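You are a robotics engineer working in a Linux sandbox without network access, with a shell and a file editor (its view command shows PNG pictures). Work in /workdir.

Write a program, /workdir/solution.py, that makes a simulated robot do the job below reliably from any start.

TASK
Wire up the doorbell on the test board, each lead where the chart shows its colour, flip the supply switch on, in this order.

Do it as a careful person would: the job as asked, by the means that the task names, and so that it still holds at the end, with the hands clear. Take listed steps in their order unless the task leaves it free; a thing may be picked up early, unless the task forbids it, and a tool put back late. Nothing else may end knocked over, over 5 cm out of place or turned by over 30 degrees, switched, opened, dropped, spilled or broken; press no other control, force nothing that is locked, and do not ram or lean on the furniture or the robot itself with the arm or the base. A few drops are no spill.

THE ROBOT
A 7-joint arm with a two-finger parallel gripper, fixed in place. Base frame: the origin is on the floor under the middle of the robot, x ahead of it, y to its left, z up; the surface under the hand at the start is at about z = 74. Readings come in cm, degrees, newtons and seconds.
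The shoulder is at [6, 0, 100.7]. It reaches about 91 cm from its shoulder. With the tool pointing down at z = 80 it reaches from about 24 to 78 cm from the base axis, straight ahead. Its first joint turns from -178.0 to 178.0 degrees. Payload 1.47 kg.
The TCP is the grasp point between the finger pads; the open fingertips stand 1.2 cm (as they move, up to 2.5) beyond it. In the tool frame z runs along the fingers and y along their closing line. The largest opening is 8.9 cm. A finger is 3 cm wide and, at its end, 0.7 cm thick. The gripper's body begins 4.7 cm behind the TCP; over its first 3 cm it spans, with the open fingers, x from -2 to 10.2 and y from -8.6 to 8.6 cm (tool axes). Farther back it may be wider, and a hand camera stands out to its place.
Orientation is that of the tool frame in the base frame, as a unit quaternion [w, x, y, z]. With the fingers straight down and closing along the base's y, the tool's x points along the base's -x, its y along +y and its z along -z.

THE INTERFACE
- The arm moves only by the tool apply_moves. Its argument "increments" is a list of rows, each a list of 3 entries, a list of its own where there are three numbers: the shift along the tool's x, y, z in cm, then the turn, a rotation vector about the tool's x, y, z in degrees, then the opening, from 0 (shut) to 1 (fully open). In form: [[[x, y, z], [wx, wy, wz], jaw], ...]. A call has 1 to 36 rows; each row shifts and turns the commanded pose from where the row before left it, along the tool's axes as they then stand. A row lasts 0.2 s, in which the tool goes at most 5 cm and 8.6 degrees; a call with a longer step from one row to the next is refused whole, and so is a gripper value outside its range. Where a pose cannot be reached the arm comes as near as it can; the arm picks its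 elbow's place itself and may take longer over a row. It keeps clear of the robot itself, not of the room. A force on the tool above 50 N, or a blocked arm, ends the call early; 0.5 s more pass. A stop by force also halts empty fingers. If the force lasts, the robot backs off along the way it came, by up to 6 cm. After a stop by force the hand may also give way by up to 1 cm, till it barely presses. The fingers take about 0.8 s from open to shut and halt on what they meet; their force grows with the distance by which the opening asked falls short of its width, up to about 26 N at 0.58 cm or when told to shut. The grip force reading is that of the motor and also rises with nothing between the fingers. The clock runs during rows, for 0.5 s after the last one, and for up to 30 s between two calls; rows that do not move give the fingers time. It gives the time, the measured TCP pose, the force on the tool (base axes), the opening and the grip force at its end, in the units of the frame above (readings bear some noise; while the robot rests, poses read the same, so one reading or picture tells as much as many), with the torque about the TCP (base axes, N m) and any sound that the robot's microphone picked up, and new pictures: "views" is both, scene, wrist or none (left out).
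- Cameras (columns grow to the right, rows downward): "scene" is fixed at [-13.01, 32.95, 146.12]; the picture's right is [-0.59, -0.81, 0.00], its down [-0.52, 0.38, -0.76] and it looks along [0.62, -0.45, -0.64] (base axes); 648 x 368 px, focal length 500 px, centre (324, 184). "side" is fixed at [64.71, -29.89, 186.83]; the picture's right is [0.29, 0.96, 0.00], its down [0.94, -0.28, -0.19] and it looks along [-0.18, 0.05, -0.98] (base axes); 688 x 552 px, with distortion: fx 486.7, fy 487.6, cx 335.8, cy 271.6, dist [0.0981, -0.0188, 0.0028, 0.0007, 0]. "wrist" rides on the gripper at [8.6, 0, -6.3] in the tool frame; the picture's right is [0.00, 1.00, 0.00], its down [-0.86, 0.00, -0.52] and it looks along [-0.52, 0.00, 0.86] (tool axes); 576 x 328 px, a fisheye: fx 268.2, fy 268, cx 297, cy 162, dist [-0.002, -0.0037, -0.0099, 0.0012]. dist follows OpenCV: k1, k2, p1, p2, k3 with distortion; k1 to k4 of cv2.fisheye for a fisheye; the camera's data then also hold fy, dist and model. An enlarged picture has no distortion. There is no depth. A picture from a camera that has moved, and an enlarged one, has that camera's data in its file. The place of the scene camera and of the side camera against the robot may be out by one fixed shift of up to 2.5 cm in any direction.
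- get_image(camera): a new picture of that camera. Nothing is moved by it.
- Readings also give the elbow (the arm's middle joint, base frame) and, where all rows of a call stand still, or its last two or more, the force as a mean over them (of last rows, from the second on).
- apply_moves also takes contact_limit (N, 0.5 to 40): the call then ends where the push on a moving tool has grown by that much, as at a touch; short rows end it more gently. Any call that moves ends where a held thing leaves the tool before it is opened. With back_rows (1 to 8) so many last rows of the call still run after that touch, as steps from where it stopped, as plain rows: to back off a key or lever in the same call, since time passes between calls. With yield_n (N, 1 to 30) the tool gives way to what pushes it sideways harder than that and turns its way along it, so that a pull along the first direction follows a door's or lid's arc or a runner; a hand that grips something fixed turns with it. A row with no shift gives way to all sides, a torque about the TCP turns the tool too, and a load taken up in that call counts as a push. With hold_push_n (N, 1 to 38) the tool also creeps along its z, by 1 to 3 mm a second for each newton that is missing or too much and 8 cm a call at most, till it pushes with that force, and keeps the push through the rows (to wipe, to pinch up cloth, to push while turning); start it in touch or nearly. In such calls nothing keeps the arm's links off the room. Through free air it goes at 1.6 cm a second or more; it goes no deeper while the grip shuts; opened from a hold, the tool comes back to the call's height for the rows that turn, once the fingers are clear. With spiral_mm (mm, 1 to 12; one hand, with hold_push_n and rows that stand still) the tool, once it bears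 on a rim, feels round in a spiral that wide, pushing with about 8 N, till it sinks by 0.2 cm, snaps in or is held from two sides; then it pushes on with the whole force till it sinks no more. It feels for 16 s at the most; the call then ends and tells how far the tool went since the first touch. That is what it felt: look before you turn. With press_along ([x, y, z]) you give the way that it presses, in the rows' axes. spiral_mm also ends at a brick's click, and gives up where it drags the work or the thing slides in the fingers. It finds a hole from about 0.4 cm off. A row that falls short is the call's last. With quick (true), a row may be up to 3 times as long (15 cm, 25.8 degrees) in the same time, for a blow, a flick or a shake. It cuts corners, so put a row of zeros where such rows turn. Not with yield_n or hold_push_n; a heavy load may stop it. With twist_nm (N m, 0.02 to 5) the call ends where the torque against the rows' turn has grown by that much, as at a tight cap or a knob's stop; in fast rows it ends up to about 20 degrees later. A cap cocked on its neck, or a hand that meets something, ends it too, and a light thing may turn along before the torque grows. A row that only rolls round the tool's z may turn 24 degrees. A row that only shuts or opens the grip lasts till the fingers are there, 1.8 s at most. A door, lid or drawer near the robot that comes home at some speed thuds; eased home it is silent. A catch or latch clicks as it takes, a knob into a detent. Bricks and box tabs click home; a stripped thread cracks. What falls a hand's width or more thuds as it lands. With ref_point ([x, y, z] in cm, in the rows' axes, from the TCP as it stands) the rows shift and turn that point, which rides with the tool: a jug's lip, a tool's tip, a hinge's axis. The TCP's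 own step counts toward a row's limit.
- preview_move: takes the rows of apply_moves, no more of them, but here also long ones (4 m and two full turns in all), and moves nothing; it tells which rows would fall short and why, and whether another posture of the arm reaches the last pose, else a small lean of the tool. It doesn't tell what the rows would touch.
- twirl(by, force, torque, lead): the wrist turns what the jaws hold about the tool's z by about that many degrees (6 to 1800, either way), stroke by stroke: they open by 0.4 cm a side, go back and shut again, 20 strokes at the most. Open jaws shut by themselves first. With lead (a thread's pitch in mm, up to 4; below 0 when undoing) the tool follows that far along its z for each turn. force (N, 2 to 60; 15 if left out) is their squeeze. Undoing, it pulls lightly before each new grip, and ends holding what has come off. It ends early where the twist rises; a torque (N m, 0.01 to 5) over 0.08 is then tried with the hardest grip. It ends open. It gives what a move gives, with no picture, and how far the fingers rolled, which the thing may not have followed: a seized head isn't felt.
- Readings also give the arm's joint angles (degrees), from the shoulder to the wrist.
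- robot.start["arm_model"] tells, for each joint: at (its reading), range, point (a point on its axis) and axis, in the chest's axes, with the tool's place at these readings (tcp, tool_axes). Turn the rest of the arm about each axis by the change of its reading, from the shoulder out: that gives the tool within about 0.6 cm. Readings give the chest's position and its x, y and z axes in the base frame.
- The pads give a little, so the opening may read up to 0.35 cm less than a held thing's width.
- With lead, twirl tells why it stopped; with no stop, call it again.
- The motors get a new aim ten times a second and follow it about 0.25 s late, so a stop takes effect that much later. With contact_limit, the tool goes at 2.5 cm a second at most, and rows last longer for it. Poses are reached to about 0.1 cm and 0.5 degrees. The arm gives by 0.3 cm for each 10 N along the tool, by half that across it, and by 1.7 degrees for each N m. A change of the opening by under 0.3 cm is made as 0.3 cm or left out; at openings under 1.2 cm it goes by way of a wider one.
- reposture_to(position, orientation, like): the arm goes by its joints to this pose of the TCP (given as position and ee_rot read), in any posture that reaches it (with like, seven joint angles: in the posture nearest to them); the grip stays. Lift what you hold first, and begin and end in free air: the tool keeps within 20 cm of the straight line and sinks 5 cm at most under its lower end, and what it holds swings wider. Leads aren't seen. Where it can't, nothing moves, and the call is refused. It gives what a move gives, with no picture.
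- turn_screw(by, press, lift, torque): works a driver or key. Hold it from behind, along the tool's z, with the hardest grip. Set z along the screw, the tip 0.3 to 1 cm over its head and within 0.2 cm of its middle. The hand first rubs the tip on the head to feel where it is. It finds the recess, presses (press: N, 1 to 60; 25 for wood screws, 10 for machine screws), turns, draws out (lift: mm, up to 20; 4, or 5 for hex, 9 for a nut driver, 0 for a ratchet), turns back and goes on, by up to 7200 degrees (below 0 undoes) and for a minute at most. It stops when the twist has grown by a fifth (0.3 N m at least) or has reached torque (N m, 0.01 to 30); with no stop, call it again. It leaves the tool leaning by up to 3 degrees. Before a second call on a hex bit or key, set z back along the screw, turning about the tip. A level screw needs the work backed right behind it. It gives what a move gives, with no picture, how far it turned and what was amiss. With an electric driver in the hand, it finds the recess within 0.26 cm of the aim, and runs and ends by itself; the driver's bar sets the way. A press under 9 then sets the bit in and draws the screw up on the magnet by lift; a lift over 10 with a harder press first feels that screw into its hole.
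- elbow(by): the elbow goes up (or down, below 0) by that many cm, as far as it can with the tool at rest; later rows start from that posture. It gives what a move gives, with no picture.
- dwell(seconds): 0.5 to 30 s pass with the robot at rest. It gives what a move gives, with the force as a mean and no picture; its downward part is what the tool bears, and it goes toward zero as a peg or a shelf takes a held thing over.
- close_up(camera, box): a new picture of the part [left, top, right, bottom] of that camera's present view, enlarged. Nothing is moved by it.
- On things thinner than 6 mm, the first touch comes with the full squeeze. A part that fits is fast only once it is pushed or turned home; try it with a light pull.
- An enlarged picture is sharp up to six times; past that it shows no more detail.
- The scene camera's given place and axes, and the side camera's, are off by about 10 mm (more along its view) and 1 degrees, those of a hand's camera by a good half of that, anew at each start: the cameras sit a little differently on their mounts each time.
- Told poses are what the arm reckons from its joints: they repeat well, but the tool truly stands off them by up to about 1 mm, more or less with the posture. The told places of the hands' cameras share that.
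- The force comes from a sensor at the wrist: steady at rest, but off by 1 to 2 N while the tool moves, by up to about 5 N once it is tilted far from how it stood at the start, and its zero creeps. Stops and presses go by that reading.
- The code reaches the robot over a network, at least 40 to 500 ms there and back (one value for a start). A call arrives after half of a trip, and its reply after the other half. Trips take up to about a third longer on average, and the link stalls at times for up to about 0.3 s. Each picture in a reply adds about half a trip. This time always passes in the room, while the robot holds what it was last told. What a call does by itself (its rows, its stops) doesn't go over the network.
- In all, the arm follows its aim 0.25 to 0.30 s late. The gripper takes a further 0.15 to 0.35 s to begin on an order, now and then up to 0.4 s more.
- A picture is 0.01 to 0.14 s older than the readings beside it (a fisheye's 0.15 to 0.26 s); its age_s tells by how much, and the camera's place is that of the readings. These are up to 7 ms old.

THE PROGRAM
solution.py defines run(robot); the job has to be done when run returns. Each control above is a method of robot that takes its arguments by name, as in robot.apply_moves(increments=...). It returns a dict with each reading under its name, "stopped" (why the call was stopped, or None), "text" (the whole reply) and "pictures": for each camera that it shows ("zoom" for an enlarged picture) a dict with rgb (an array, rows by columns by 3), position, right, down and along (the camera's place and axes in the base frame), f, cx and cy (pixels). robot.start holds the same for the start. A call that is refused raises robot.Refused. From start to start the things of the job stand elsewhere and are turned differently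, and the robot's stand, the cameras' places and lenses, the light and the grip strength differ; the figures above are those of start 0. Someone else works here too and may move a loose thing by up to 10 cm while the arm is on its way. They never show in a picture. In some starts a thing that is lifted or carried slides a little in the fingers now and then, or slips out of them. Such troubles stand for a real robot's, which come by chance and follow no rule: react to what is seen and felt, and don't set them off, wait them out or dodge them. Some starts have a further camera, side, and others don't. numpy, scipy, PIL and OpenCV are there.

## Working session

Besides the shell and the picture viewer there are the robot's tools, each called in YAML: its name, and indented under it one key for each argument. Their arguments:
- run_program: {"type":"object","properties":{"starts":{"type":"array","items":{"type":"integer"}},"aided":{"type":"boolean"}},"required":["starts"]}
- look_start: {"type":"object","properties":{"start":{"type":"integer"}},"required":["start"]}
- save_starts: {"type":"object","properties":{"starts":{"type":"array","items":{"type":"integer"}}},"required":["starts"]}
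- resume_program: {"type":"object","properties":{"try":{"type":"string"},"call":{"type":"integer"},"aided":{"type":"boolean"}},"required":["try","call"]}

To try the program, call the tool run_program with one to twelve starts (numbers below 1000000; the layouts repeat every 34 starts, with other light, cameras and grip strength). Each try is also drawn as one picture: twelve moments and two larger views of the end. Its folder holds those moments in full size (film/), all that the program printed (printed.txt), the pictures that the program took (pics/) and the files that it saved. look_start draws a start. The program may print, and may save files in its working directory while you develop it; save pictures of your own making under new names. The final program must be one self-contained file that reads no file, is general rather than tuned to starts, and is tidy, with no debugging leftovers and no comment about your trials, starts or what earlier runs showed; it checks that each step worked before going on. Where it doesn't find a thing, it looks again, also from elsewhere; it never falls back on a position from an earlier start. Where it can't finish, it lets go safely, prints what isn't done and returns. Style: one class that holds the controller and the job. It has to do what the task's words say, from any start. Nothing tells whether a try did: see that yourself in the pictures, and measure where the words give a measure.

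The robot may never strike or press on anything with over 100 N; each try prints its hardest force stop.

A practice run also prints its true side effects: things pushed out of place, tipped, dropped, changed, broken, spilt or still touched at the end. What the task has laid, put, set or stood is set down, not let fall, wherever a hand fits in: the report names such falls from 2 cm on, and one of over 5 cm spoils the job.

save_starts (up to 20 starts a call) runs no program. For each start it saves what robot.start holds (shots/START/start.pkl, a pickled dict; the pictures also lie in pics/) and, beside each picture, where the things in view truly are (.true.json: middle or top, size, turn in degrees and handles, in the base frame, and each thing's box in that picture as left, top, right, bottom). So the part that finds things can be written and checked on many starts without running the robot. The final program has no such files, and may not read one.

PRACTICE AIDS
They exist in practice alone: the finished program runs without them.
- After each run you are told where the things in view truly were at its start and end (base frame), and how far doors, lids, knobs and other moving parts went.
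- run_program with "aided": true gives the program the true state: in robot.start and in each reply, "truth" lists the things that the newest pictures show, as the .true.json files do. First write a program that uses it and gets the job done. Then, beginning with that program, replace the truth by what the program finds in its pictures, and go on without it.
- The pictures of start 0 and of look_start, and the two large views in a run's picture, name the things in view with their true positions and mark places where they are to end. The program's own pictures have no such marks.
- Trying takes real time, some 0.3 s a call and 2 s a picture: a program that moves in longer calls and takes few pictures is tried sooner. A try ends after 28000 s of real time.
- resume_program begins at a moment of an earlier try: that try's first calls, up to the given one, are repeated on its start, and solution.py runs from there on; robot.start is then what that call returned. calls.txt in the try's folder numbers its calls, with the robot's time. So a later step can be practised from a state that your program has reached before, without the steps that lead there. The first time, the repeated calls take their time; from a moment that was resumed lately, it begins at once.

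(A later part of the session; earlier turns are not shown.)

```bash
cd /workdir && ls && wc -l src/* && cat build.py mkres.py e3.py
```

```text
base.py
build.py
cal0.py
cal1.py
cal2.py
col.py
collect.py
crop.py
dat.py
debug.py
e1.py
e2.py
e3.py
e4.py
e5.py
e6.py
ed.py
ends.py
ev.py
gaps.pkl
hand.py
ins.py
ins2.py
job.py
kin.py
lc.py
lf.py
lp.py
lv.py
m.py
mkres.py
mont.py
pics
pins.pkl
proxy.py
runs
second.py
shots
solution.py
src
src_v1
src_v2
src_v3
st.py
start0
sv.py
t_board.py
t_chart0.py
t_det.py
t_gap.py
t_gap0.py
t_gap1.py
t_gap2.py
t_leads.py
t_map0.py
t_pin.py
t_pin2.py
t_plan.py
t_s2.py
t_sock.py
tr.sh
truth.py
v
  154 src/00_head.py
  186 src/10_motion.py
  232 src/20_see.py
  121 src/30_leads.py
  174 src/40_plan.py
  400 src/50_do.py
 1267 total
import glob,sys
src=''.join(open(f).read() for f in sorted(glob.glob('src/*.py')))
open('job.py','w').write(src)
if len(sys.argv)>1:
    open('solution.py','w').write(src+''.join('\n'+open(f).read() for f in sys.argv[1:] if f!='final'))
"""mkres.py expfile run:call ... -> solution.py that restores the job's state and runs exp(j, r)"""
import sys,pickle,base64,zlib,subprocess,numpy as np
subprocess.run(['python3','build.py'])
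from job import *
from types import SimpleNamespace as NS
D={}
for a in sys.argv[2:]:
    r,c=a.split(':'); c=int(c)
    L=pickle.load(open(f'runs/{r}/log.pkl','rb')); S=pickle.load(open(f'runs/{r}/states.pkl','rb'))
    j=DoorbellJob(NS(start=L[0][2]))
    c0,_,st=[s for s in S if s[0]<=c+1][-1]; st=dict(st)
    j.pose=st['pose'].copy()
    for n,k,o in L[c0:c+1]:
        if 'position' in o and n!='close_up': j.note(o)
        if 'increments' in k: st['opening']=k['increments'][-1][2]*FULL_OPENING
    st['pose']=j.pose
    lens=dict(L[0][2]['pictures']['wrist']); lens['rgb']=cv2.imdecode(lens['rgb'],1)*0; st['lens']=lens
    clock=[o['clock'] for n,k,o in L[:c+1] if 'clock' in o][-1]
    D[a]=(j.pose[:3].tolist(),st)
dbg=open('debug.py').read().replace("r=_Proxy(robot); j=DoorbellJob(r);","r=_Proxy(robot); j=_restore(r);").replace("try: j.run()","try: exp(j,r)")
open('solution.py','w').write(open('job.py').read()+'\n'+open('proxy.py').read()+'\n'+dbg+f'''
import base64,zlib
_D=_pk.loads(zlib.decompress(base64.b64decode({base64.b64encode(zlib.compress(pickle.dumps(D)))!r})))
def _restore(r):
    s=r.start
    if 'position' not in s: s=r.dwell(seconds=0.5)
    key=min(_D,key=lambda a:np.linalg.norm(np.array(_D[a][0])-s['position'])); st=_D[key][1]
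    r.start=dict(s,pictures={{'wrist':st['lens']}}); r.log[0]=('start',{{}},r.start)
    j=DoorbellJob(r); vars(j).update(st); j.note(s); j.key=key
    return j
'''+open(sys.argv[1]).read())
def exp(j,r):
    try: j.wire_up(); j.switch_on()
    except RuntimeError as e: print(e)
    j.withdraw()
```

```bash
cd /workdir && cat src/00_head.py src/10_motion.py
```

```text
"""Wire up the doorbell test board as its chart shows, then switch the supply on.

Lengths are in cm, angles in degrees, forces in N, torques in N cm.
A pose of the tool is [x, y, z, yaw, tilt, roll]. With all three angles at zero the fingers point
down and the hand camera looks ahead along +x; tilt swings the fingers forward. Yaw is not wrapped:
it also tells how far the last joint is wound.
A place on the table is [x, y, yaw].
"""
import collections
import itertools
from types import SimpleNamespace

import cv2
import numpy as np
from scipy.ndimage import gaussian_filter1d
from scipy.optimize import least_squares
from scipy.sparse.csgraph import dijkstra
from scipy.spatial.distance import cdist
from scipy.spatial.transform import Rotation

# The robot.
TABLE_Z = 74.0
SHOULDER = np.array([6.0, 0.0, 100.7])
WRIST_BACK, WRIST_ASIDE, WRIST_REACH, WRIST_SAG = 24.7, 7.6, 62.5, 0.6
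FULL_OPENING = 8.88
FINGERTIP, FINGER_LINK, FINGER_HALF, FINGER_THICK = 2.5, 5.5, 1.5, 0.7
FINGERS_DOWN = np.diag([-1.0, 1.0, -1.0])
DRAG_HEIGHT, CARRY_HEIGHT, HOVER_HEIGHT, TRAVEL_HEIGHT = 4.5, 9.0, 12.0, 19.0

# The board. Origin on the table under the middle of the socket faces, x into the board, y left.
MODULE_Y = np.array([17.1, 5.7, -5.7, -17.1])
SOCKETS = np.array([[0.0, y + side, 5.0] for y in MODULE_Y for side in (2.4, -2.4)])
SOCKET_NAMES = ("PUSH 1", "PUSH 2", "SUPPLY -", "SUPPLY +", "BELL 1", "BELL 2", "LAMP 1", "LAMP 2")
SOCKET_RADIUS = 0.9
MODULE_DEPTH, MODULE_TOP = 8.4, 8.0
PLATE_FRONT, PLATE_END, PLATE_TOP = -0.3, 24.7, 1.2
BOARD_BOXES = np.array([
    [[-1.0, -PLATE_END, -5.0], [9.4, PLATE_END, PLATE_TOP]],
    [[0.0, -22.3, -5.0], [MODULE_DEPTH, 22.3, MODULE_TOP]],
    [[1.5, 14.4, 0.0], [6.9, 19.8, 10.0]],
    [[3.4, 3.7, 0.0], [5.0, 7.7, 11.3]],
    [[0.6, -9.3, 0.0], [7.8, -2.1, 11.5]],
    [[2.3, -19.0, 0.0], [6.1, -15.2, 13.8]]])
LEVER_PIVOT = np.array([4.2, 5.7, MODULE_TOP])

# The chart. Origin under the middle of its lower edge, x to its back.
CHART_HALF_WIDTH, CHART_DEPTH = 21.0, 19.3
CHART_TOP = np.array([15.0, 0.0, 26.0])
CHART_BOX_Y = np.array([15.3, 5.1, -5.1, -15.3])

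# A plug. Origin in the middle of its body, x toward the pin.
PLUG_HALF, PLUG_EDGE, PLUG_FRONT, PLUG_GRIP = 0.65, 0.6, 1.6, -0.55
PIN_LENGTH, PIN_RADIUS, SEATED_LENGTH = 1.8, 0.2, 3.25
CABLE_LENGTH, CABLE_RADIUS, SINGLE_STRAND = 44.0, 0.2, 0.85
HELD_TIP = np.array([PLUG_GRIP - PLUG_FRONT - PIN_LENGTH, 0.0, FINGERTIP - 0.9])

# Colours as (log R/G, log B/G), in pictures balanced on the table top.
TABLE_TINT = np.array([-0.17, -0.15])
MODULE_TINTS = np.array([[-0.02, 0.02], [-0.03, 0.02], [-0.34, 0.34], [0.11, -0.32]])
PAPER_TINT = np.array([0.03, -0.04])
INK_TINTS = {"black": (0.04, -0.05), "blue": (-0.22, 0.4), "red": (0.8, -0.1), "yellow": (0.15, -0.8)}


def wrap(angle):
    return (angle + 180.0) % 360.0 - 180.0


def heading(yaw):
    """Unit vectors in the table's plane."""
    return np.stack([np.cos(np.radians(yaw)), np.sin(np.radians(yaw))], -1)


def bearing(vector):
    return np.degrees(np.arctan2(vector[..., 1], vector[..., 0]))


def grid(*axes):
    """All combinations of the values on the axes, one to a row."""
    return np.stack(np.meshgrid(*axes, indexing="ij"), -1).reshape(-1, len(axes)).astype(float)


def ramp(value, low, high):
    return np.clip((value - low) / (high - low), 0.0, 1.0)


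def likeness(tints, tint):
    """From 0 to 1, how near tints are to one tint."""
    return np.exp(-((tints - tint) ** 2).sum(-1) / (0.08 + 0.3 * np.linalg.norm(tint)) ** 2)


def turned(points, yaw):
    """Points turned about the vertical."""
    points = np.asarray(points, float)
    cos, sin = np.cos(np.radians(yaw)), np.sin(np.radians(yaw))
    x, y = cos * points[..., 0] - sin * points[..., 1], sin * points[..., 0] + cos * points[..., 1]
    return np.stack([x, y] + [points[..., 2] + 0 * x for _ in range(points.shape[-1] - 2)], -1)


def tool_axes(pose):
    angles = np.asarray(pose, float)[..., [3, 5, 4]] * [1, 1, -1]
    return Rotation.from_euler("ZXY", angles, degrees=True).as_matrix() @ FINGERS_DOWN


def winding(pose):
    """The last joint's angle at a pose, were the elbow straight up."""
    return bearing(pose[..., :2] - SHOULDER[:2]) - pose[..., 3] - 180.0


def stretch(pose):
    """The distance from the shoulder to the wrist at a pose."""
    along = tool_axes(pose)[..., 2]
    arm = pose[..., :3] - WRIST_BACK * along - SHOULDER
    across = np.linalg.norm(np.cross(arm, along), axis=-1)
    return np.hypot((arm * along).sum(-1), across - WRIST_ASIDE)


def winding_limit(pose):
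    """The last joint's range, and what a swing of the elbow adds to it."""
    return 175.0 + np.interp(stretch(pose), [47.0, 57.0, 63.0], [36.0, 24.0, 11.0])


def fingertip(opening):
    """How far the fingertips stand beyond the TCP."""
    return FINGERTIP - FINGER_LINK + np.sqrt(FINGER_LINK ** 2 - (opening / 2 - 0.9) ** 2)


def between(start, end, shift, turn):
    """Poses after start up to end, at most so far apart."""
    count = max(np.linalg.norm(end[:3] - start[:3]) / shift, np.abs(end[3:] - start[3:]).sum() / turn)
    return np.linspace(start, end, int(count) + 2)[1:]


def box_distance(points, boxes):
    """Signed distance from each point to the nearest box."""
    gap = np.maximum(boxes[:, 0] - points[..., None, :], points[..., None, :] - boxes[:, 1])
    return (np.linalg.norm(np.maximum(gap, 0.0), axis=-1) + np.minimum(gap.max(-1), 0.0)).min(-1)


def behind_board(point):
    """Whether a point of the table, in the board's frame, lies behind it."""
    return point[0] > MODULE_DEPTH and abs(point[1]) < PLATE_END - 1.0


def climb(score, guess, step, rounds=4):
    """The nearby best of a score that rates many rows of parameters at once."""
    guess, step = np.asarray(guess, float), np.asarray(step, float)
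    offsets = grid(*[[0, -1, 1, -2, 2]] * len(guess))
    for _ in range(rounds):
        trials = guess + offsets * step
        scores = score(trials)
        guess, step = trials[scores.argmax()], step / 2
    return guess, scores.max()


class DoorbellJob:
    """The arm's controller and the job."""

    def __init__(self, robot):
        self.robot = robot
        self.table = TABLE_Z
        self.mount_error = np.zeros(6)
        self.gains = np.ones(3, np.float32)
        self.board = None
        self.chart = None
        self.wiring = []
        self.seated = set()
        self.switched_on = False
        self.last_seen = None
        self.misses = np.zeros((0, 6))
        self.hauls = np.zeros((0, 4))
        self.tries = collections.Counter()
        self.heard = ""
        self.pose = np.zeros(6)
        self.note(robot.start)
        self.pose[3] += 360.0 * round((winding(self.pose) - self.joints[6]) / 360.0)
        self.opening = self.width
        picture, axes = robot.start["pictures"]["wrist"], tool_axes(self.pose)
        self.lens = picture
        self.camera_offset = (picture["position"] - self.pose[:3]) @ axes
        self.camera_axes = axes.T @ np.array([picture["right"], picture["down"], picture["along"]]).T

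    # ---- Moving ----

    def note(self, reply):
        """Keep the readings of a reply."""
        axes = Rotation.from_quat(np.roll(reply["ee_rot"], -1)).as_matrix()
        yaw, roll, lean = Rotation.from_matrix(axes @ FINGERS_DOWN).as_euler("ZXY", degrees=True)
        self.pose = np.r_[reply["position"], self.pose[3] + wrap(yaw - self.pose[3]), -lean, roll]
        self.joints = np.array(reply["joint angles"])
        self.force = np.array(reply.get("mean force", reply["force"]))
        self.torque = 100.0 * np.array(reply["torque"])
        self.width = reply["gripper_width"]
        self.heard += " ".join(line for line in reply.get("text", "").splitlines() if "heard" in line)
        return reply

    def rows(self, path, step):
        """Rows that lead from the present pose through a path and pause at each corner."""
        rows, last, jaw = [], self.pose, min(1.0, self.opening / FULL_OPENING)
        for corner in path:
            for pose in [*between(last, corner, step, 8.0), corner]:
                axes = tool_axes(last)
                turn = Rotation.from_matrix(axes.T @ tool_axes(pose)).as_rotvec(degrees=True)
                rows.append([((pose[:3] - last[:3]) @ axes).tolist(), turn.tolist(), jaw])
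                last = pose
        return rows

    def move(self, *path, step=3.0, **options):
        """Go through the poses; true if the tool came to the last one."""
        rows = self.rows(path, step)
        for first in range(0, len(rows), 36):
            part = rows[first:first + 36]
            wound = self.joints[6] - winding(self.pose)
            reply = self.note(self.robot.apply_moves(increments=part, **options))
            self.pose[3] += 360.0 * round((wound + winding(self.pose) - self.joints[6]) / 360.0)
            if reply["stopped"]:
                return False
        error = np.abs(self.pose - path[-1])
        return error[:3].max() < 0.6 and error[3:].max() < 3.0

    def stay(self, count, **options):
        rows = [[[0, 0, 0], [0, 0, 0], min(1.0, self.opening / FULL_OPENING)]] * count
        return self.note(self.robot.apply_moves(increments=rows, **options))

    def grip(self, opening):
        self.opening = opening
        self.stay(1)

    def at_height(self, pose, height):
        return np.r_[pose[:2], self.table + height, pose[3:]]

    @staticmethod
    def raised(pose, by):
        return pose + [0.0, 0.0, by, 0.0, 0.0, 0.0]

    def paired(self, first, second):
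        """Two poses wound so that the last joint gets from one to the other with the least turning."""
        def cost(pair):
            excess = [abs(winding(pose)) - winding_limit(pose) for pose in pair]
            return (abs(pair[0][3] - pair[1][3]) + 100.0 * np.maximum(excess, 0.0).sum()
                    + 3.0 * sum(max(abs(winding(pose)) - 175.0, 0.0) for pose in pair)
                    + 0.05 * abs(pair[0][3] - self.pose[3]))

        turns = np.outer([-360.0, 0.0, 360.0], [0, 0, 0, 1, 0, 0])
        return min(itertools.product(self.wound(first, 0.0) + turns, self.wound(second, 0.0) + turns), key=cost)

    def wound(self, pose, near):
        """The same pose with the last joint wound as near to a given angle as it can be."""
        pose = np.array(pose, float)
        options = wrap(winding(pose)) + np.array([-360.0, 0.0, 360.0])
        excess = np.maximum(np.abs(options) - winding_limit(pose), 0.0)
        pose[3] += winding(pose) - options[np.argmin(np.abs(options - near) + 1e4 * excess)]
        return pose

    def camera_seat(self):
        """Where the hand camera sits in the tool's frame."""
        return self.camera_offset + self.camera_axes @ self.mount_error[:3]

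    def hand_points(self, opening):
        """Points on the hand and its camera, in the tool's frame."""
        half, camera = opening / 2, self.camera_seat()
        side = np.vstack([
            grid([-1.6, 0, 1.6], [half + 0.7], [FINGERTIP]),
            grid([-1.6, 0, 1.6], [half + 1.3], [1.3, 0, -1.5]),
            grid([-1.5, 1.5], [half + 2.0], [-2.5]),
            grid([-0.7, 0.7], [4.0 + 0.7 * half], [-3.7]),
            grid([-0.7, 0.7], [5.3 + 0.75 * half], [-4.7, -6.0]),
            grid([-2.4, 0, 2.4], [0, 1.7, 3.4], [-4.7, -7.0]),
            grid([-1.8, 1.8], [5.0], [-5.2, -7.0]),
            grid([-3.6, 0, 3.6], [0, 2.5, 5.0], [-10, -15, -20, -25]),
            grid([-5.5], [0, 2.0], [-8.4, -12])])
        return np.vstack([side, side * [1, -1, 1], camera + grid([-1.3, 0.3, 1.9], [-1.4, 0, 1.4], [0.9, -1.0])])

    def boxes(self):
        """Boxes round the board and the plugs in it, in its frame."""
        return np.array([*BOARD_BOXES, *[SOCKETS[k] + [[-5.0, -0.8, -0.8], [0.0, 0.8, 0.8]] for k in self.seated]])

    def room(self, points):
        """How far points are from the board, the plugs in it and the chart."""
        distance = np.full(points.shape[:-1], 99.0)
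        if self.board is not None:
            distance = box_distance(self.local(self.board, points), self.boxes())
        if self.chart is not None:
            x, y, z = np.moveaxis(self.local(self.chart, points), -1, 0)
            front = (CHART_TOP[0] * z - CHART_TOP[2] * x) / np.linalg.norm(CHART_TOP)
            faces = [front, np.abs(y) - CHART_HALF_WIDTH, x - CHART_DEPTH, z - CHART_TOP[2]]
            distance = np.minimum(distance, np.max(faces, axis=0) - 0.7)
        return distance

    def clearance(self, poses, opening):
        """The least room round the hand at each pose."""
        poses = np.atleast_2d(poses)
        points = poses[:, None, :3] + self.hand_points(opening) @ tool_axes(poses).transpose(0, 2, 1)
        return self.room(points).min(1)

    def path_clearance(self, path, opening):
        poses = np.vstack([between(a, b, 1.5, 10.0) for a, b in zip(path, path[1:])])
        return self.clearance(poses, opening).min()

    def drawn_in(self, pose):
        """A pose moved toward the shoulder as far as it takes to be in reach."""
        pose = np.array(pose, float)
        for _ in range(60):
            if stretch(pose) > WRIST_REACH + 1.0:
                pose[:2] -= heading(bearing(pose[:2] - SHOULDER[:2])) / 2
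        return pose

    def unwind(self, goal):
        """High over the table, take a posture with the elbow up and the last joint wound for a goal."""
        azimuth = bearing(goal[:2] - SHOULDER[:2])
        wind = np.clip(winding(goal), -180.0, 180.0)
        swing = -30.0 * np.sign(wind) * ramp(abs(wind), 120.0, 170.0)
        home = np.r_[SHOULDER[:2] + 50.0 * heading(azimuth), self.table + 30.0, azimuth - wind - 180.0, 0, 0]
        self.move(self.drawn_in(self.at_height(self.pose, 30.0)), step=4.5)
        try:
            self.note(self.robot.reposture_to(
                position=home[:3].tolist(),
                orientation=np.roll(Rotation.from_matrix(tool_axes(home)).as_quat(), 1).tolist(),
                like=[azimuth - swing, 15.0, swing, 100.0, 0.0, 70.0, float(np.clip(wind, -165.0, 165.0))]))
        except self.robot.Refused:
            return
        self.pose[3] += 360.0 * round((winding(self.pose) - self.joints[6]) / 360.0)

    def travel(self, goal):
        """Take the empty hand to a pose, over the board and round the chart."""
        for attempt in range(2):
            if attempt or abs(winding(goal) - winding(self.pose)) > 200.0:
                self.unwind(goal)
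            start, end = (self.drawn_in(self.at_height(pose, max(TRAVEL_HEIGHT, pose[2] - self.table)))
                          for pose in (self.pose, goal))
            middle = (start + end) / 2
            middle[:2] = SHOULDER[:2] + 42.0 * heading(bearing(middle[:2] - SHOULDER[:2]))
            paths = [[start, end, goal], [start, middle, end, goal]]
            if min(self.pose[2], goal[2]) > self.table + 9.0:
                paths.insert(0, [goal])
            opening = max(self.opening, self.width)
            path = max(paths, key=lambda way: min(2.5, round(self.path_clearance([self.pose, *way], opening), 1)))
            if self.move(*path, step=4.0):
                return True
        return False
```

```bash
cd /workdir && cat src/40_plan.py
```

```text
    def lookouts(self):
        """Where to look for leads, each with the tool's yaw and tilt, the likeliest first."""
        near = [(4, 35, 10, -8), (4, -35, -10, -8), (-12, 0, 0, -15)]
        far = [(12, 17, 180, -15), (12, -17, 180, -15), (16, 40, -25, 5), (16, -40, 25, 5), (0, 0, 0, -15),
               (-14, 40, 35, -10), (-14, -40, -35, -10), (4, 56, 45, 0), (4, -56, -45, 0)]
        stops = [] if self.last_seen is None else [(self.last_seen, bearing(self.last_seen - SHOULDER[:2]) / 2, -10)]
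        for group in (near, far):
            group = [(self.world(self.board, [x, y, 0])[:2], self.board[2] + yaw, tilt) for x, y, yaw, tilt in group]
            stops += sorted(group, key=lambda stop: np.linalg.norm(stop[0] - self.pose[:2]))
        return stops

    def look_at(self, spot, yaw, tilt):
        self.opening = FULL_OPENING
        spot = np.r_[spot, self.table]
        poses = [self.viewpoint(spot, distance, yaw, tilt) for distance in (36.0, 42.0, 48.0)]
        self.travel(poses[np.minimum(self.clearance(poses, FULL_OPENING), 3.0).argmax()])
        return self.spot_leads(self.close_up(spot, 40.0), spot)

    # ---- Choosing what to take ----

    def obstacles(self, sight):
        """Discs (x, y, radius) that cover the leads in sight, and the colour of each."""
        discs, colours = [], []
        for colour, knots in sight.cables.items():
            for plug in sight.plugs:
                if plug.colour == colour:
                    knots = knots[(np.abs(self.local(plug.place, knots[:, :2])) > [3.4, 1.4]).any(1)]
                    discs += [[*self.world(plug.place, [x, 0, 0])[:2], PLUG_HALF] for x in (-2, -1, 0, 1, 2.5)]
            discs += [[x, y, CABLE_RADIUS] for x, y in knots[:, :2]]
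            colours += [colour] * (len(discs) - len(colours))
        return np.array(discs).reshape(-1, 3), np.array(colours, str)

    @staticmethod
    def trait(spot, poses):
        """Rows of numbers that are alike for pinches that are alike."""
        poses = np.atleast_2d(poses)
        return np.c_[np.tile(spot[:2], (len(poses), 1)), 4.0 * heading(poses[:, 3]), 0.1 * poses[:, 4:]]

    def pinch_at(self, spot, opening, obstacles, own, turns, tilts=(0,), rolls=(0,)):
        """The best way to set the open fingers on the table astride a spot (x, y, direction), or None."""
        angles = grid(turns, tilts, rolls)
        poses = np.c_[np.zeros((len(angles), 3)), angles + [spot[2], 0, 0]]
        axes, outside = tool_axes(poses), opening / 2 + FINGER_THICK
        corners = grid([-FINGER_HALF, FINGER_HALF], [-outside, outside], [fingertip(opening)])
        nip = np.outer(np.sign(angles[:, 1]), [0.9, 0, 0]) + [0, 0, FINGERTIP - 0.3]
        poses[:, :2] = spot[:2] - np.einsum("nij,nj->ni", axes, nip)[:, :2]
        poses[:, 2] = self.table - (axes[:, 2] @ corners.T).min(1)
        others = obstacles[~(own & (np.abs(self.local(spot, obstacles[:, :2])[:, 1]) < 0.6))]
        offsets = np.abs(turned(others[:, :2] - poses[:, None, :2], -poses[:, 3:4]))
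        clutter = (offsets - others[:, 2:] < [FINGER_HALF + 0.15, outside + 0.15]).all(-1).sum(1)
        costs = (0.2 * np.abs(wrap(2 * angles[:, 0]) / 2) + 0.3 * np.abs(angles[:, 1]) + 0.5 * np.abs(angles[:, 2])
                 + 0.01 * np.abs(angles[:, 0]) + 50.0 * np.sqrt(clutter)
                 + 15.0 * (cdist(self.trait(spot, poses), self.misses) < 2.0).sum(1)
                 + 8.0 * (np.linalg.norm(self.misses[:, :2] - spot[:2], axis=1) < 2.0).sum())
        room = self.clearance(poses, opening)
        costs += 6.0 * np.maximum(1.5 - room, 0.0)
        costs[(stretch(poses) > WRIST_REACH) | (room < 0.6)] = np.inf
        if np.isinf(costs.min()):
            return None
        return SimpleNamespace(cost=costs.min(), spot=spot, pose=poses[costs.argmin()], opening=opening,
                               goal=None, rope=0.0)

    def footing(self, points):
        """How far points of the table are from the board, the plugs in it and the chart."""
        levels = [np.concatenate([points, np.full(points.shape[:-1] + (1,), self.table + z)], -1) for z in (1.0, 5.0)]
        return np.minimum(*map(self.room, levels))

    def haul_goal(self, pinch, plug_at, rope, obstacles, tether):
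        """Where to take a pinched lead so that a plug, a rope's length behind, comes to lie free; and the cost."""
        goals = self.world(self.board, grid(np.arange(-18, 13, 2.0), np.arange(-46, 47, 2.0), [0]))[:, :2]
        away = np.linalg.norm(plug_at - goals, axis=1)
        ends = goals + (plug_at - goals) * np.minimum(1.0, rope / (away + 1e-6))[:, None]
        radius = np.linalg.norm(ends - SHOULDER[:2], axis=1)
        trail = self.footing(np.linspace(plug_at, ends, 8))
        futile = self.hauls[np.linalg.norm(self.hauls[:, :2] - plug_at, axis=1) < 3.0, 2:]
        costs = (0.4 * np.linalg.norm(goals - pinch.spot[:2], axis=1)
                 + 40.0 * (cdist(goals, futile) < 10.0).sum(1)
                 + 4.0 * np.maximum(np.abs(radius - 47.0) - 16.0, 0.0)
                 + 4.0 * np.maximum(8.0 - trail[-1], 0.0)
                 + 4.0 * np.maximum(rope + 5.0 - away, 0.0)
                 + 2.0 * np.maximum(-12.0 - self.local(self.board, ends)[:, 0], 0.0)
                 + 6.0 * np.maximum(np.minimum(trail[0], 2.0) - trail.min(0), 0.0) * (rope > 0)
                 + 4.0 * np.maximum(4.5 - cdist(ends, obstacles[:, :2]).min(1, initial=99.0), 0.0))
        if tether is not None:
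            slack = max(np.linalg.norm(pinch.spot[:2] - tether), CABLE_LENGTH - 10.0 - rope)
            costs += 10.0 * np.maximum(np.linalg.norm(goals - tether, axis=1) - slack, 0.0)
        for k in np.argsort(costs)[:60]:
            goal = np.r_[goals[k], pinch.pose[2:]]
            if stretch(goal) < WRIST_REACH and self.clearance(goal, pinch.opening) > 1.5:
                return goal, costs[k]
        return None, np.inf

    def follow(self, knots, start):
        """How far along the cable from a start (x, y, direction) each knot lies, going straight at crossings."""
        ropes, rope, here, way = np.full(len(knots), np.inf), 0.0, start[:2], start[2]
        for _ in knots:
            steps = knots[:, :2] - here
            lengths, bends = np.linalg.norm(steps, axis=1), np.abs(wrap(bearing(steps) - way))
            skews = wrap(2 * (knots[:, 2] - way)) / 2 * (knots[:, 3] < SINGLE_STRAND)
            ahead = np.isinf(ropes) & (lengths < 4.0) & (bends < 50.0) & (np.abs(skews) < 50.0)
            if not ahead.any():
                break
            k = np.where(ahead, lengths + (bends + np.abs(skews)) / 20.0, np.inf).argmin()
            rope, here, way = rope + lengths[k], knots[k, :2], way + skews[k]
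            ropes[k] = rope
        return ropes

    def ways_to_take(self, sight, colour, plug):
        """Plans for a loose plug: to pick it up for its socket, or to haul it to a better place.

        With no plug in sight, they haul in the far end of the cable that comes from the seated one.
        A plan is not safe if it may drag the lead's other plug up against the back of the board.
        """
        obstacles, colours = self.obstacles(sight)
        own, knots = colours == colour, sight.cables[colour]
        tethers = [self.world(self.board, SOCKETS[k] - [6, 0, 0])[:2] for k in self.seated if self.wiring[k] == colour]
        tether = tethers[0] if tethers else None
        plans, hauls = [], []
        if plug is not None:
            plug_at = plug.place[:2]
            spot = np.r_[self.world(plug.place, [PLUG_GRIP, 0, 0])[:2], plug.place[2]]
            plans = [self.pinch_at(spot, opening, obstacles, own, turns, rolls=(0, -8, 8))
                     for opening, turns in ((3.0, (0, -12, 12)), (2.2, (0,)), (3.8, (-24, 24)))]
            hauls = [(0.0, self.pinch_at(spot, opening, obstacles, own, np.add.outer([0, 180], turns).ravel(),
                                         (0, -10, 10, -20, 20, -30, 30), (0, -8, 8, -16, 16)))
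                     for opening, turns in ((2.6, [0]), (4.2, [-35, -20, 20, 35]))]
            ropes = 2.5 + self.follow(knots, np.r_[self.world(plug.place, [-2.5, 0, 0])[:2], plug.place[2] + 180.0])
        elif len(knots):
            first = knots[0 if tether is None else np.linalg.norm(knots[:, :2] - tether, axis=1).argmin(), :3]
            ropes = max((self.follow(knots, first + [0, 0, flip]) for flip in (0, 180)),
                        key=lambda lengths: np.isfinite(lengths).sum())
            knots, ropes = knots[np.isfinite(ropes)], ropes[np.isfinite(ropes)]
            if len(knots) < 6:
                return []
            plug_at, ropes = knots[ropes.argmax(), :2], 8.0 + ropes.max() - ropes
        else:
            return []
        hauls += [(rope, self.pinch_at(knot[:3], 2.6, obstacles, own, (0, -25, 25, 180, 155, -155), (0, -10, 10)))
                  for knot, rope in zip(knots, ropes) if 4.5 < rope < 28.0 and knot[3] < SINGLE_STRAND]
        hauls = sorted(((rope, pinch) for rope, pinch in hauls if pinch), key=lambda haul: haul[0] + haul[1].cost)
        for rope, pinch in hauls[:10]:
            moving = np.vstack([plug_at, knots[ropes < rope + 12.0, :2]])
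            staying = ~own | (cdist(obstacles[:, :2], moving).min(1) > 2.6)
            pinch.goal, cost = self.haul_goal(pinch, plug_at, rope, obstacles[staying], tether)
            pinch.cost += cost + (35.0 + rope if rope else 20.0)
            pinch.rope, pinch.plug_at = rope, plug_at
            plans.append(pinch)
        plans = [plan for plan in plans if plan and np.isfinite(plan.cost)]
        here = self.local(self.board, plug_at)
        twins = [self.local(self.board, other.place[:2]) for other in sight.plugs
                 if other.colour == colour and other is not plug]
        twin_clear = bool(tethers) or not all(map(behind_board, twins))
        for plan in plans:
            plan.colour, plan.inner = colour, any(abs(here[1]) < abs(twin[1]) for twin in twins)
            plan.safe = twin_clear or (plan.goal is not None and behind_board(here))
            plan.cost += (0.4 * np.linalg.norm(here) - 50.0 * len(tethers) + 80.0 * (not plan.safe)
                          + 10.0 * self.tries[colour, plan.goal is None])
        return plans

    def next_plan(self):
        """The best next thing to take, or None. The search goes on till a lead that is begun has been seen."""
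        wanted = {self.wiring[k] for k in self.seated} & set(self.unfinished()) or self.unfinished()
        plans, by_cable = [], []
        for lookout in self.lookouts():
            sight = self.look_at(*lookout)
            plans += [plan for plug in sight.plugs for plan in self.ways_to_take(sight, plug.colour, plug)]
            if any(plan.safe and plan.colour in wanted for plan in plans):
                break
            by_cable += [plan for colour in self.unfinished() for plan in self.ways_to_take(sight, colour, None)]
        else:
            self.check_plugs()
            plans = [plan for plan in plans + by_cable if plan.colour in self.unfinished()]
        return min(plans, key=lambda plan: plan.cost, default=None)
```

```bash
cd /workdir && cat src/50_do.py
```

```text
    # ---- Handling the leads ----

    def touch_down(self, pose):
        """Lower the tool till it bears on something, then ease off; how far over the pose that was."""
        self.move(self.raised(pose, 5.0), step=2.0)
        self.move(self.raised(pose, 0.3), step=0.3, contact_limit=5.0)
        if self.pose[2] < pose[2] + 0.45:
            self.move(self.raised(pose, -0.35), step=0.06, contact_limit=4.0)
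        height = self.pose[2] - pose[2]
        self.move(self.raised(self.pose, 0.06))
        return height

    def holding(self):
        return self.opening == 0.0 and self.width > 0.1

    def let_go(self, opening=2.8):
        """Open and lift off, giving way to a cable that has caught on a finger."""
        self.grip(opening)
        for _ in range(4):
            low, unloaded = self.pose, self.force
            if self.move(self.at_height(low, max(HOVER_HEIGHT + 2.0, low[2] - self.table)), contact_limit=5.0):
                return
            pull = (self.force - unloaded)[:2]
            slack = low + np.r_[4.0 * pull / max(np.linalg.norm(pull), 2.0), 1.0, 0.0, 0.0, 0.0]
            if self.clearance(slack, opening) > 0.5:
                self.move(slack, contact_limit=8.0)

    def take(self, plan):
        """Look again from close by, then pinch the plug or cable; true if it is between the fingers."""
        self.opening = plan.opening
        if not self.travel(self.at_height(plan.pose, HOVER_HEIGHT)):
            return False
        sight = self.spot_leads(self.close_up(np.r_[plan.spot[:2], self.table], 10.0), plan.spot)
        if plan.rope:
            spots = sight.cables[plan.colour][:, :3]
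        else:
            spots = np.array([np.r_[self.world(plug.place, [PLUG_GRIP, 0, 0])[:2], plug.place[2]]
                              for plug in sight.plugs if plug.colour == plan.colour]).reshape(-1, 3)
        shifts = spots - plan.spot
        distances = np.linalg.norm(shifts[:, :2], axis=1)
        if distances.min(initial=99.0) > 1.5:
            return False
        shift = shifts[distances.argmin()]
        turn = 0.0 if plan.rope else wrap(shift[2])
        pose = plan.pose + [*shift[:2], 0.0, turn, 0.0, 0.0]
        if abs(turn) > 20.0 or self.clearance(pose, plan.opening) < 0.2:
            return False
        if self.touch_down(pose) < (0.25 if plan.rope else 0.6):
            self.grip(0.0)
            low, high = (0.1, 0.9) if plan.rope else (1.0, 2.0)
            if low < self.width < high:
                return True
        self.let_go(plan.opening)
        return False

    def carry(self, goal, lowest):
        """Take what is held round the end of the board to over a goal, as low as may be; true if still held."""
        start = self.pose
        side = np.sign(self.local(self.board, start[:2])[1])
        back, front = self.world(self.board, [[12.5, side * 29.5, 0], [-9.0, side * 30.0, 0]])[:, :2]
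        paths = []
        for corners in ([], [front], [back], [back, front]):
            way = np.array([start[:2], *corners, goal[:2]])
            lengths = np.r_[0.0, np.linalg.norm(np.diff(way, axis=0), axis=1).cumsum()]
            track = self.local(self.board, np.linspace(way[:-1], way[1:], 20).reshape(-1, 2))
            berth = box_distance(track, BOARD_BOXES[:1, :, :2])
            detour = lengths[-1] + 20.0 * (min(berth[0], berth[-1], 4.5) - min(berth.min(), 4.5))
            for height in (lowest, lowest + 4.0, lowest + 8.0, TRAVEL_HEIGHT):
                path = [np.r_[point, self.table + height, start[3:] + share * (goal[3:] - start[3:])]
                        for point, share in zip(way, lengths / (lengths[-1] + 1e-6))]
                squeeze = max(0.8 - self.path_clearance(path, self.width), 0.0)
                paths.append((detour + height + 100.0 * squeeze, path))
        path, width = min(paths, key=lambda option: option[0])[1], self.width
        for corner in path:
            last = self.pose
            if not self.move(self.drawn_in(corner), contact_limit=6.0):
                share = 5.0 / max(np.linalg.norm((last - self.pose)[:3]), 5.0)
                self.move(self.pose + share * (last - self.pose), contact_limit=9.0)
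                return False
        return self.width > width / 2

    def haul(self, plan):
        """Move a lead so that its plug lies where it can be picked up."""
        plan.pose, goal = self.paired(plan.pose, plan.goal)
        if not self.take(plan):
            return False
        self.hauls = np.vstack([self.hauls, np.r_[plan.plug_at, goal[:2]]])
        arrived = self.carry(goal, DRAG_HEIGHT)
        self.last_seen = (self.pose[:2] + plan.spot[:2]) / 2
        self.put_down()
        return arrived

    def put_down(self):
        """Lay what is held on the table at the nearest place with room for the hand."""
        if self.holding():
            corners = grid([-FINGER_HALF, FINGER_HALF], [-2.1, 2.1], [FINGERTIP]) @ tool_axes(self.pose).T
            shifts = grid(np.arange(-12, 13), np.arange(-12, 13), [0], [0], [0], [0])
            poses = self.at_height(self.pose, 0.2 - corners[:, 2].min()) + shifts
            tight = (self.clearance(poses, 2.8) < 0.5) | (self.footing(poses[:, :2]) < 5.0)
            tight |= stretch(poses) > WRIST_REACH + 0.5
            pose = poses[(np.linalg.norm(shifts, axis=1) + 99.0 * tight).argmin()]
            self.move(np.r_[pose[:2], self.pose[2:]], pose, step=0.5, contact_limit=6.0)
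        self.let_go()

    # ---- Plugging in ----

    def spot_pin(self, view, level):
        """The held plug's tip, the camera's ray to it and its pitch, in the tool's frame; None if it is hidden.

        The pitch follows from how much of the pin shows beyond the body. How far along the ray the
        tip lies does not show, so the body's front is taken to be at a given level.
        """
        ahead, aside = np.arange(1.6, 7.0, 0.02), np.arange(-0.7, 0.71, 0.02)
        points = view.pose[:3] + grid(-ahead, aside, [level]) @ tool_axes(view.pose).T
        brass = np.clip(-self.sample(view, view.tint[..., 1], points), 0.15, 0.9)
        brass = cv2.blur(brass.reshape(len(ahead), len(aside)), (7, 3))
        ridge = brass[:, 18:-18] - np.maximum(brass[:, :-36], brass[:, 36:])
        row, column = np.unravel_index(cv2.blur(ridge, (13, 25)).argmax(), ridge.shape)
        profile = cv2.blur(ridge, (5, 3))[:, column]
        strength = np.median(profile[max(row - 12, 0):row + 13])
        dim = np.flatnonzero(profile < strength / 2)
        if strength < 0.12 or not (dim > row).any() or not (dim < row).any():
            return None
        first, last = dim[dim < row].max(), dim[dim > row].min()
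        across = brass[first:last].mean(0)[column:column + 37]
        across = ramp(across, *(across.max() - strength * np.array([0.8, 0.5])))
        middle = across @ aside[column:column + 37] / across.sum()
        root, end = ([-ahead[k], middle, level] - self.camera_seat() for k in (first, last))
        ray, shank = end / np.linalg.norm(end), PIN_LENGTH - PIN_RADIUS
        under = np.array([ray[2], 0.0, -ray[0]])
        shown = (root @ under) / (root @ ray) * (end @ ray - shank)
        pitch = (np.arcsin(min((shown - PIN_RADIUS) / np.hypot(shank, PLUG_EDGE), 1.0))
                 + np.arctan2(PLUG_EDGE, shank) - np.arcsin(ray[2]))
        tip = self.camera_seat() + end + PIN_RADIUS * (under - [np.cos(pitch), 0.0, np.sin(pitch)])
        tip += ray * (level - PIN_LENGTH * np.sin(pitch) - tip[2]) / ray[2]
        return SimpleNamespace(tip=tip, ray=ray, pitch=np.degrees(pitch))

    def held_view(self):
        return self.close_up(self.pose[:3] + tool_axes(self.pose) @ [-3.2, 0.0, 1.9], 2.6)

    def spot_mouth(self, view, guess):
        """The middle of the bright ring round a socket's hole, or the guess if it does not show."""
        across = turned([[0, 1, 0], [0, 0, 1]], self.board[2])
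        circle = heading(np.arange(-45, 226, 10)) @ across
        light = np.log(view.rgb[..., 2] + 10.0)

        def score(shifts):
            inner, ring, outer = (self.sample(view, light, (guess + shifts @ across)[:, None] + radius * circle)
                                  for radius in (0.19, 0.29, 0.39))
            return np.clip(ring - np.maximum(inner, outer), 0.0, 0.3).mean(1)

        shifts = grid(*[np.arange(-0.24, 0.25, 0.03)] * 2)
        shift, quality = climb(score, shifts[score(shifts).argmax()], [0.015, 0.015], 2)
        return guess + shift @ across if quality > 0.08 else guess

    def pin_pose(self, tip, point, tilt=0.0):
        """The pose, square to the board, that puts a held tip at a point given in the board's frame."""
        pose = np.r_[self.world(self.board, point), self.pose[3] + wrap(self.board[2] - self.pose[3]), tilt, 0.0]
        pose[:3] -= tool_axes(pose) @ tip
        return pose

    def depth(self, tip):
        """How far a held tip is past the board's face."""
        return self.local(self.board, self.pose[:3] + tool_axes(self.pose) @ tip)[0]

    def nudge(self, shift, turn=(0.0, 0.0, 0.0), pivot=(0.0, 0.0, 0.0), **options):
        """Shift the tool along the board's axes, and turn it about a point of its own frame."""
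        pose = self.pose + np.r_[turned(shift, self.board[2]), turn]
        pose[:3] += (tool_axes(self.pose) - tool_axes(pose)) @ pivot
        return self.move(pose, **options)

    def aim_pin(self, k, pin, slope):
        """Bring the held pin, at a slope, to just before a socket; gives the pin as it now sits, or None.

        The camera gives a ray on which the tip lies. A light touch under the hole tells where on it.
        """
        def short_of(point, distance):
            return self.pin_pose(pin.tip + distance * pin.ray, point, WRIST_SAG + slope - pin.pitch)

        under = np.array([0.0, 0.0, -0.55])
        if not self.move(short_of(SOCKETS[k] + under, 2.0), step=1.0, contact_limit=6.0):
            return None
        view = self.held_view()
        pin = self.spot_pin(view, pin.tip[2] + PIN_LENGTH * np.sin(np.radians(pin.pitch))) or pin
        mouth = self.local(self.board, self.spot_mouth(view, self.world(self.board, SOCKETS[k])))
        if self.clearance(short_of(mouth + [1.2, 0.0, 0.0], 0.0), self.width) < -0.3:
            return None
        self.move(short_of(mouth + under, 1.6), step=0.5)
        if self.move(short_of(mouth + under, (-2.4 - pin.tip[0]) / pin.ray[0]), step=0.1, contact_limit=3.5):
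            return None
        pin.tip = pin.tip - pin.ray * self.depth(pin.tip) / (self.depth(pin.tip + pin.ray) - self.depth(pin.tip))
        for offset in ([-0.6, 0.0, -0.3], [-0.5, 0.0, 0.02], [-0.15, 0.0, 0.02]):
            self.move(short_of(mouth + offset, 0.0), step=0.3)
        return pin if self.holding() and abs(pin.tip[2] - HELD_TIP[2]) < 1.5 else None

    def feel_in(self, tip):
        """Push the held plug on in short steps, giving way to all but the push; true if it snapped home."""
        force, torque, pivot, self.heard = self.force, self.torque, tip + [0.5, 0.0, 0.0], ""
        load, twist = np.zeros(3), np.zeros(3)
        for _ in range(26):
            sag = float(load[0] < -5.0)
            self.nudge([0.2, 0.018 * load[1], 0.018 * load[2] + 0.06 * sag],
                       [0.04 * twist[2], 0.12 * sag - 0.05 * twist[1], 0.0], pivot)
            load = self.force - force
            twist = self.torque - torque - np.cross(tool_axes(self.pose) @ pivot, load)
            load, twist = turned([load, twist], -self.board[2])
            if -load[0] > (14.0 if "snap" in self.heard else 10.0 if self.depth(tip) < 0.7 else 24.0):
                break
        self.nudge(load[0] * np.array([0.04, 0.0, 0.015]), [0.0, 0.04 * load[0], 0.0], pivot)
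        return "snap" in self.heard

    def press_home(self, k, gap):
        """Take a fresh hold of a plug that stands out of its socket by a gap, and push it in."""
        self.grip(2.6)
        if not self.move(self.pin_pose(HELD_TIP, SOCKETS[k] + [PIN_LENGTH - gap, 0, 0]), step=0.5, contact_limit=5.0):
            return False
        self.grip(0.0)
        return self.width > 1.0 and self.feel_in(HELD_TIP)

    def push_in(self, k, pin):
        """Put the held plug into a socket; true once it has snapped home."""
        for slope in (0.0, -4.0, 4.0, -8.0, 0.0):
            pin = self.aim_pin(k, pin, slope) if self.holding() else None
            if pin is None:
                return False
            if self.feel_in(pin.tip):
                return True
            if self.depth(pin.tip) > 0.8 and self.press_home(k, 0.7):
                return True
            self.nudge([-1.6 - self.depth(pin.tip), 0, 0], step=0.3)
        return False

    def pick_plug(self, plan):
        """Take a plug so that its pin shows, and give the pin; one that lies nose down is taken leaning."""
        for lean in (0.0, -16.0):
            if lean:
                self.let_go(plan.opening)
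                turn = plan.pose[3] - plan.spot[2]
                pinch = self.pinch_at(plan.spot, plan.opening, np.zeros((0, 3)), False, [turn], [lean])
                if pinch is None:
                    return None
                plan.pose = pinch.pose
            if not self.take(plan):
                return None
            up = tool_axes(self.pose)[2]
            level = (self.table + self.width / 2 - self.pose[2] + (PLUG_FRONT - PLUG_GRIP) * up[0]) / up[2]
            pin = self.spot_pin(self.held_view(), level)
            if pin is not None and (lean or pin.pitch > -11.0):
                return pin
        self.let_go(plan.opening)
        return None

    def plug_in(self, plan):
        """Pick up a plug and seat it in a free socket of its colour.

        The farther socket comes first, which keeps the lead untwisted, unless that would drag the
        other plug from a good place to the board's corner.
        """
        side = np.sign(self.local(self.board, plan.spot[:2])[1])
        free = sorted((k for k, colour in enumerate(self.wiring) if colour == plan.colour and k not in self.seated),
                      key=lambda k: side * SOCKETS[k, 1])
        k = free[-1] if plan.inner and side * SOCKETS[free[0], 1] < 0.0 else free[0]
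        berth = 14.0 if len(free) > 1 else 8.0
        before = np.r_[self.world(self.board, SOCKETS[k] - [berth, 0, 0]), self.board[2], 0.0, 0.0]
        plan.pose, before = self.paired(plan.pose, before)
        pin = self.pick_plug(plan)
        if pin is None:
            return False
        if self.carry(before, CARRY_HEIGHT) and self.push_in(k, pin):
            self.seated.add(k)
            self.let_go(2.6)
            return True
        self.last_seen = (self.pose[:2] + plan.spot[:2]) / 2
        if self.holding():
            self.carry(plan.pose, CARRY_HEIGHT)
        self.put_down()
        return False

    def spot_gap(self, view, socket):
        """How far a plug stands out of a socket, gauged from the edge of the board's plate; None if there is none."""
        def seen(image, xs, ys, z):
            points = self.world(self.board, socket + grid(xs, ys, [z]))
            return self.sample(view, image, points.reshape(len(xs), len(ys), 3))

        logs = np.log(view.rgb + 10.0)
        logs -= np.median(seen(logs, np.arange(-4.5, -1.5, 0.2), [-1.5, 1.5], 0.0), axis=(0, 1))
        solid = np.maximum(ramp(logs.std(-1), 0.035, 0.08), ramp(np.abs(logs.mean(-1) + 0.15), 0.45, 0.7))

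        def cover(ys):
            return seen(solid, np.arange(-3.0, -1.9, 0.1), ys, PLUG_EDGE).mean()

        def end(xs, ys, z):
            return xs[np.cumsum(seen(solid, xs, ys, z).mean(1) - 0.5).argmax()]

        body = np.arange(-0.6, 0.61, 0.04)
        aside = max(body, key=lambda y: cover(y + body) - cover(y + body / 2 + 0.66 * np.sign(body)) / 2)
        if cover(aside + body) < 0.6:
            return None
        rear = max(end(np.arange(-2.6, -5.0, -0.02), aside + side * np.array([0.46, 0.52]), PLUG_EDGE)
                   for side in (1, -1))
        plate = max(end(PLATE_FRONT + np.arange(0.3, -0.3, -0.02), [y - 0.2, y + 0.2], PLATE_TOP - socket[2])
                    for y in (-1.6, 1.6))
        return 0.8 * (plate - PLATE_FRONT) - rear - SEATED_LENGTH

    def plug_gaps(self, module):
        """Look down a module's face: the gap at each of its sockets that holds a plug."""
        self.opening = FULL_OPENING
        self.travel(self.viewpoint(self.world(self.board, [7.0, MODULE_Y[module], 5.0]), 23.0, self.board[2], -12.0))
        view = self.close_up(self.world(self.board, [-3.0, MODULE_Y[module], 5.0]), 4.5)
        gaps = {k: self.spot_gap(view, SOCKETS[k]) for k in (2 * module, 2 * module + 1)}
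        return {k: gap for k, gap in gaps.items() if gap is not None}

    def check_plugs(self):
        """See which sockets hold a plug, and press home any that stands out or was not known to be in."""
        for module in range(len(MODULE_Y)):
            gaps = self.plug_gaps(module)
            for allowed in (0.055, 0.1):
                doubtful = [k for k in gaps if gaps[k] > allowed or k not in self.seated]
                for k in doubtful:
                    self.opening = 2.6
                    self.travel(self.pin_pose(HELD_TIP, SOCKETS[k] + [PIN_LENGTH - gaps[k], 0.0, 5.0]))
                    self.press_home(k, gaps[k])
                    if self.holding() and self.width > 1.0:
                        self.seated.add(k)
                    self.let_go(2.6)
                if doubtful:
                    gaps = self.plug_gaps(module)
            self.seated -= {k for k in (2 * module, 2 * module + 1) if k not in gaps or gaps[k] > 0.6}

    def wire_up(self):
        """Seat one plug after another till all are seen to be home."""
        for _ in range(60):
            plan = self.next_plan() if self.unfinished() else None
            if plan is None:
                break
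            self.last_seen = plan.spot[:2]
            self.tries[plan.colour, plan.goal is None] += 1
            if not (self.plug_in(plan) if plan.goal is None else self.haul(plan)):
                self.misses = np.vstack([self.misses, self.trait(plan.spot, plan.pose)])
            elif plan.goal is None:
                self.tries.clear()
            if not self.unfinished():
                self.check_plugs()
        if self.unfinished():
            raise RuntimeError("not every plug could be found, taken and seated")

    # ---- The switch ----

    def lever_is_on(self):
        """Whether the lever's red cap is seen on the ON side."""
        top = self.world(self.board, LEVER_PIVOT + [0, 0, 2.0])
        self.opening = FULL_OPENING
        self.travel(self.viewpoint(top, 22.0, self.board[2]))
        view = self.close_up(top, 5.0)
        red = ramp(view.tint[..., 0], 0.25, 0.6)
        on, off = (self.sample(view, red, self.world(
            self.board, LEVER_PIVOT + np.outer([1.9, 2.3, 2.7], [0, *heading(90 + lean)]))).mean() for lean in (26, -26))
        return on > off + 0.3

    def switch_on(self):
        """Push the lever over with the side of a fingertip, which rises with it."""
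        for beyond in (0.0, 0.25, 0.5):
            if self.lever_is_on():
                break
            stroke = [(2.5, 2.0), (1.75, 2.0), (1.2, 2.3), (0.5, 2.5), (-0.55 - beyond, 2.5 - beyond)]
            poses = np.array([np.r_[self.world(self.board, LEVER_PIVOT + [0, y + 0.65, z + fingertip(0.0)]),
                                    self.pose[3] + wrap(self.board[2] - self.pose[3]), 0.0, 0.0] for y, z in stroke])
            self.grip(0.0)
            if self.travel(self.raised(poses[0], 5.0)) and self.move(poses[0], step=0.5, contact_limit=5.0):
                self.move(*poses[1:], step=0.15, contact_limit=14.0)
            self.move(self.raised(self.pose, 7.0), step=1.0)
        self.switched_on = self.lever_is_on()
        if not self.switched_on:
            raise RuntimeError("the lever does not stay over")

    # ---- The job ----

    def withdraw(self):
        """Let go of anything that is held and take the hand clear."""
        if self.holding():
            self.put_down()
        azimuth = bearing(self.pose[:2] - SHOULDER[:2])
        self.travel(np.r_[SHOULDER[:2] + 36.0 * heading(azimuth), self.table + 30.0, self.pose[3], 0.0, 0.0])

    def run(self):
        try:
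            self.find_board()
            self.read_chart()
            self.wire_up()
            self.switch_on()
            print("The doorbell is wired as charted and the supply is on.")
        except (RuntimeError, self.robot.Refused) as trouble:
            empty = [name for k, name in enumerate(SOCKET_NAMES) if k not in self.seated]
            print(f"Stopped: {trouble}. Not plugged: {', '.join(empty) or 'none'}. The supply is not switched on.")
        self.withdraw()


def run(robot):
    DoorbellJob(robot).run()
```

```bash
cd /workdir && python3 mkres.py e3.py 024_start785834:462 && wc solution.py
```

```text
 1337  8186 74295 solution.py
```

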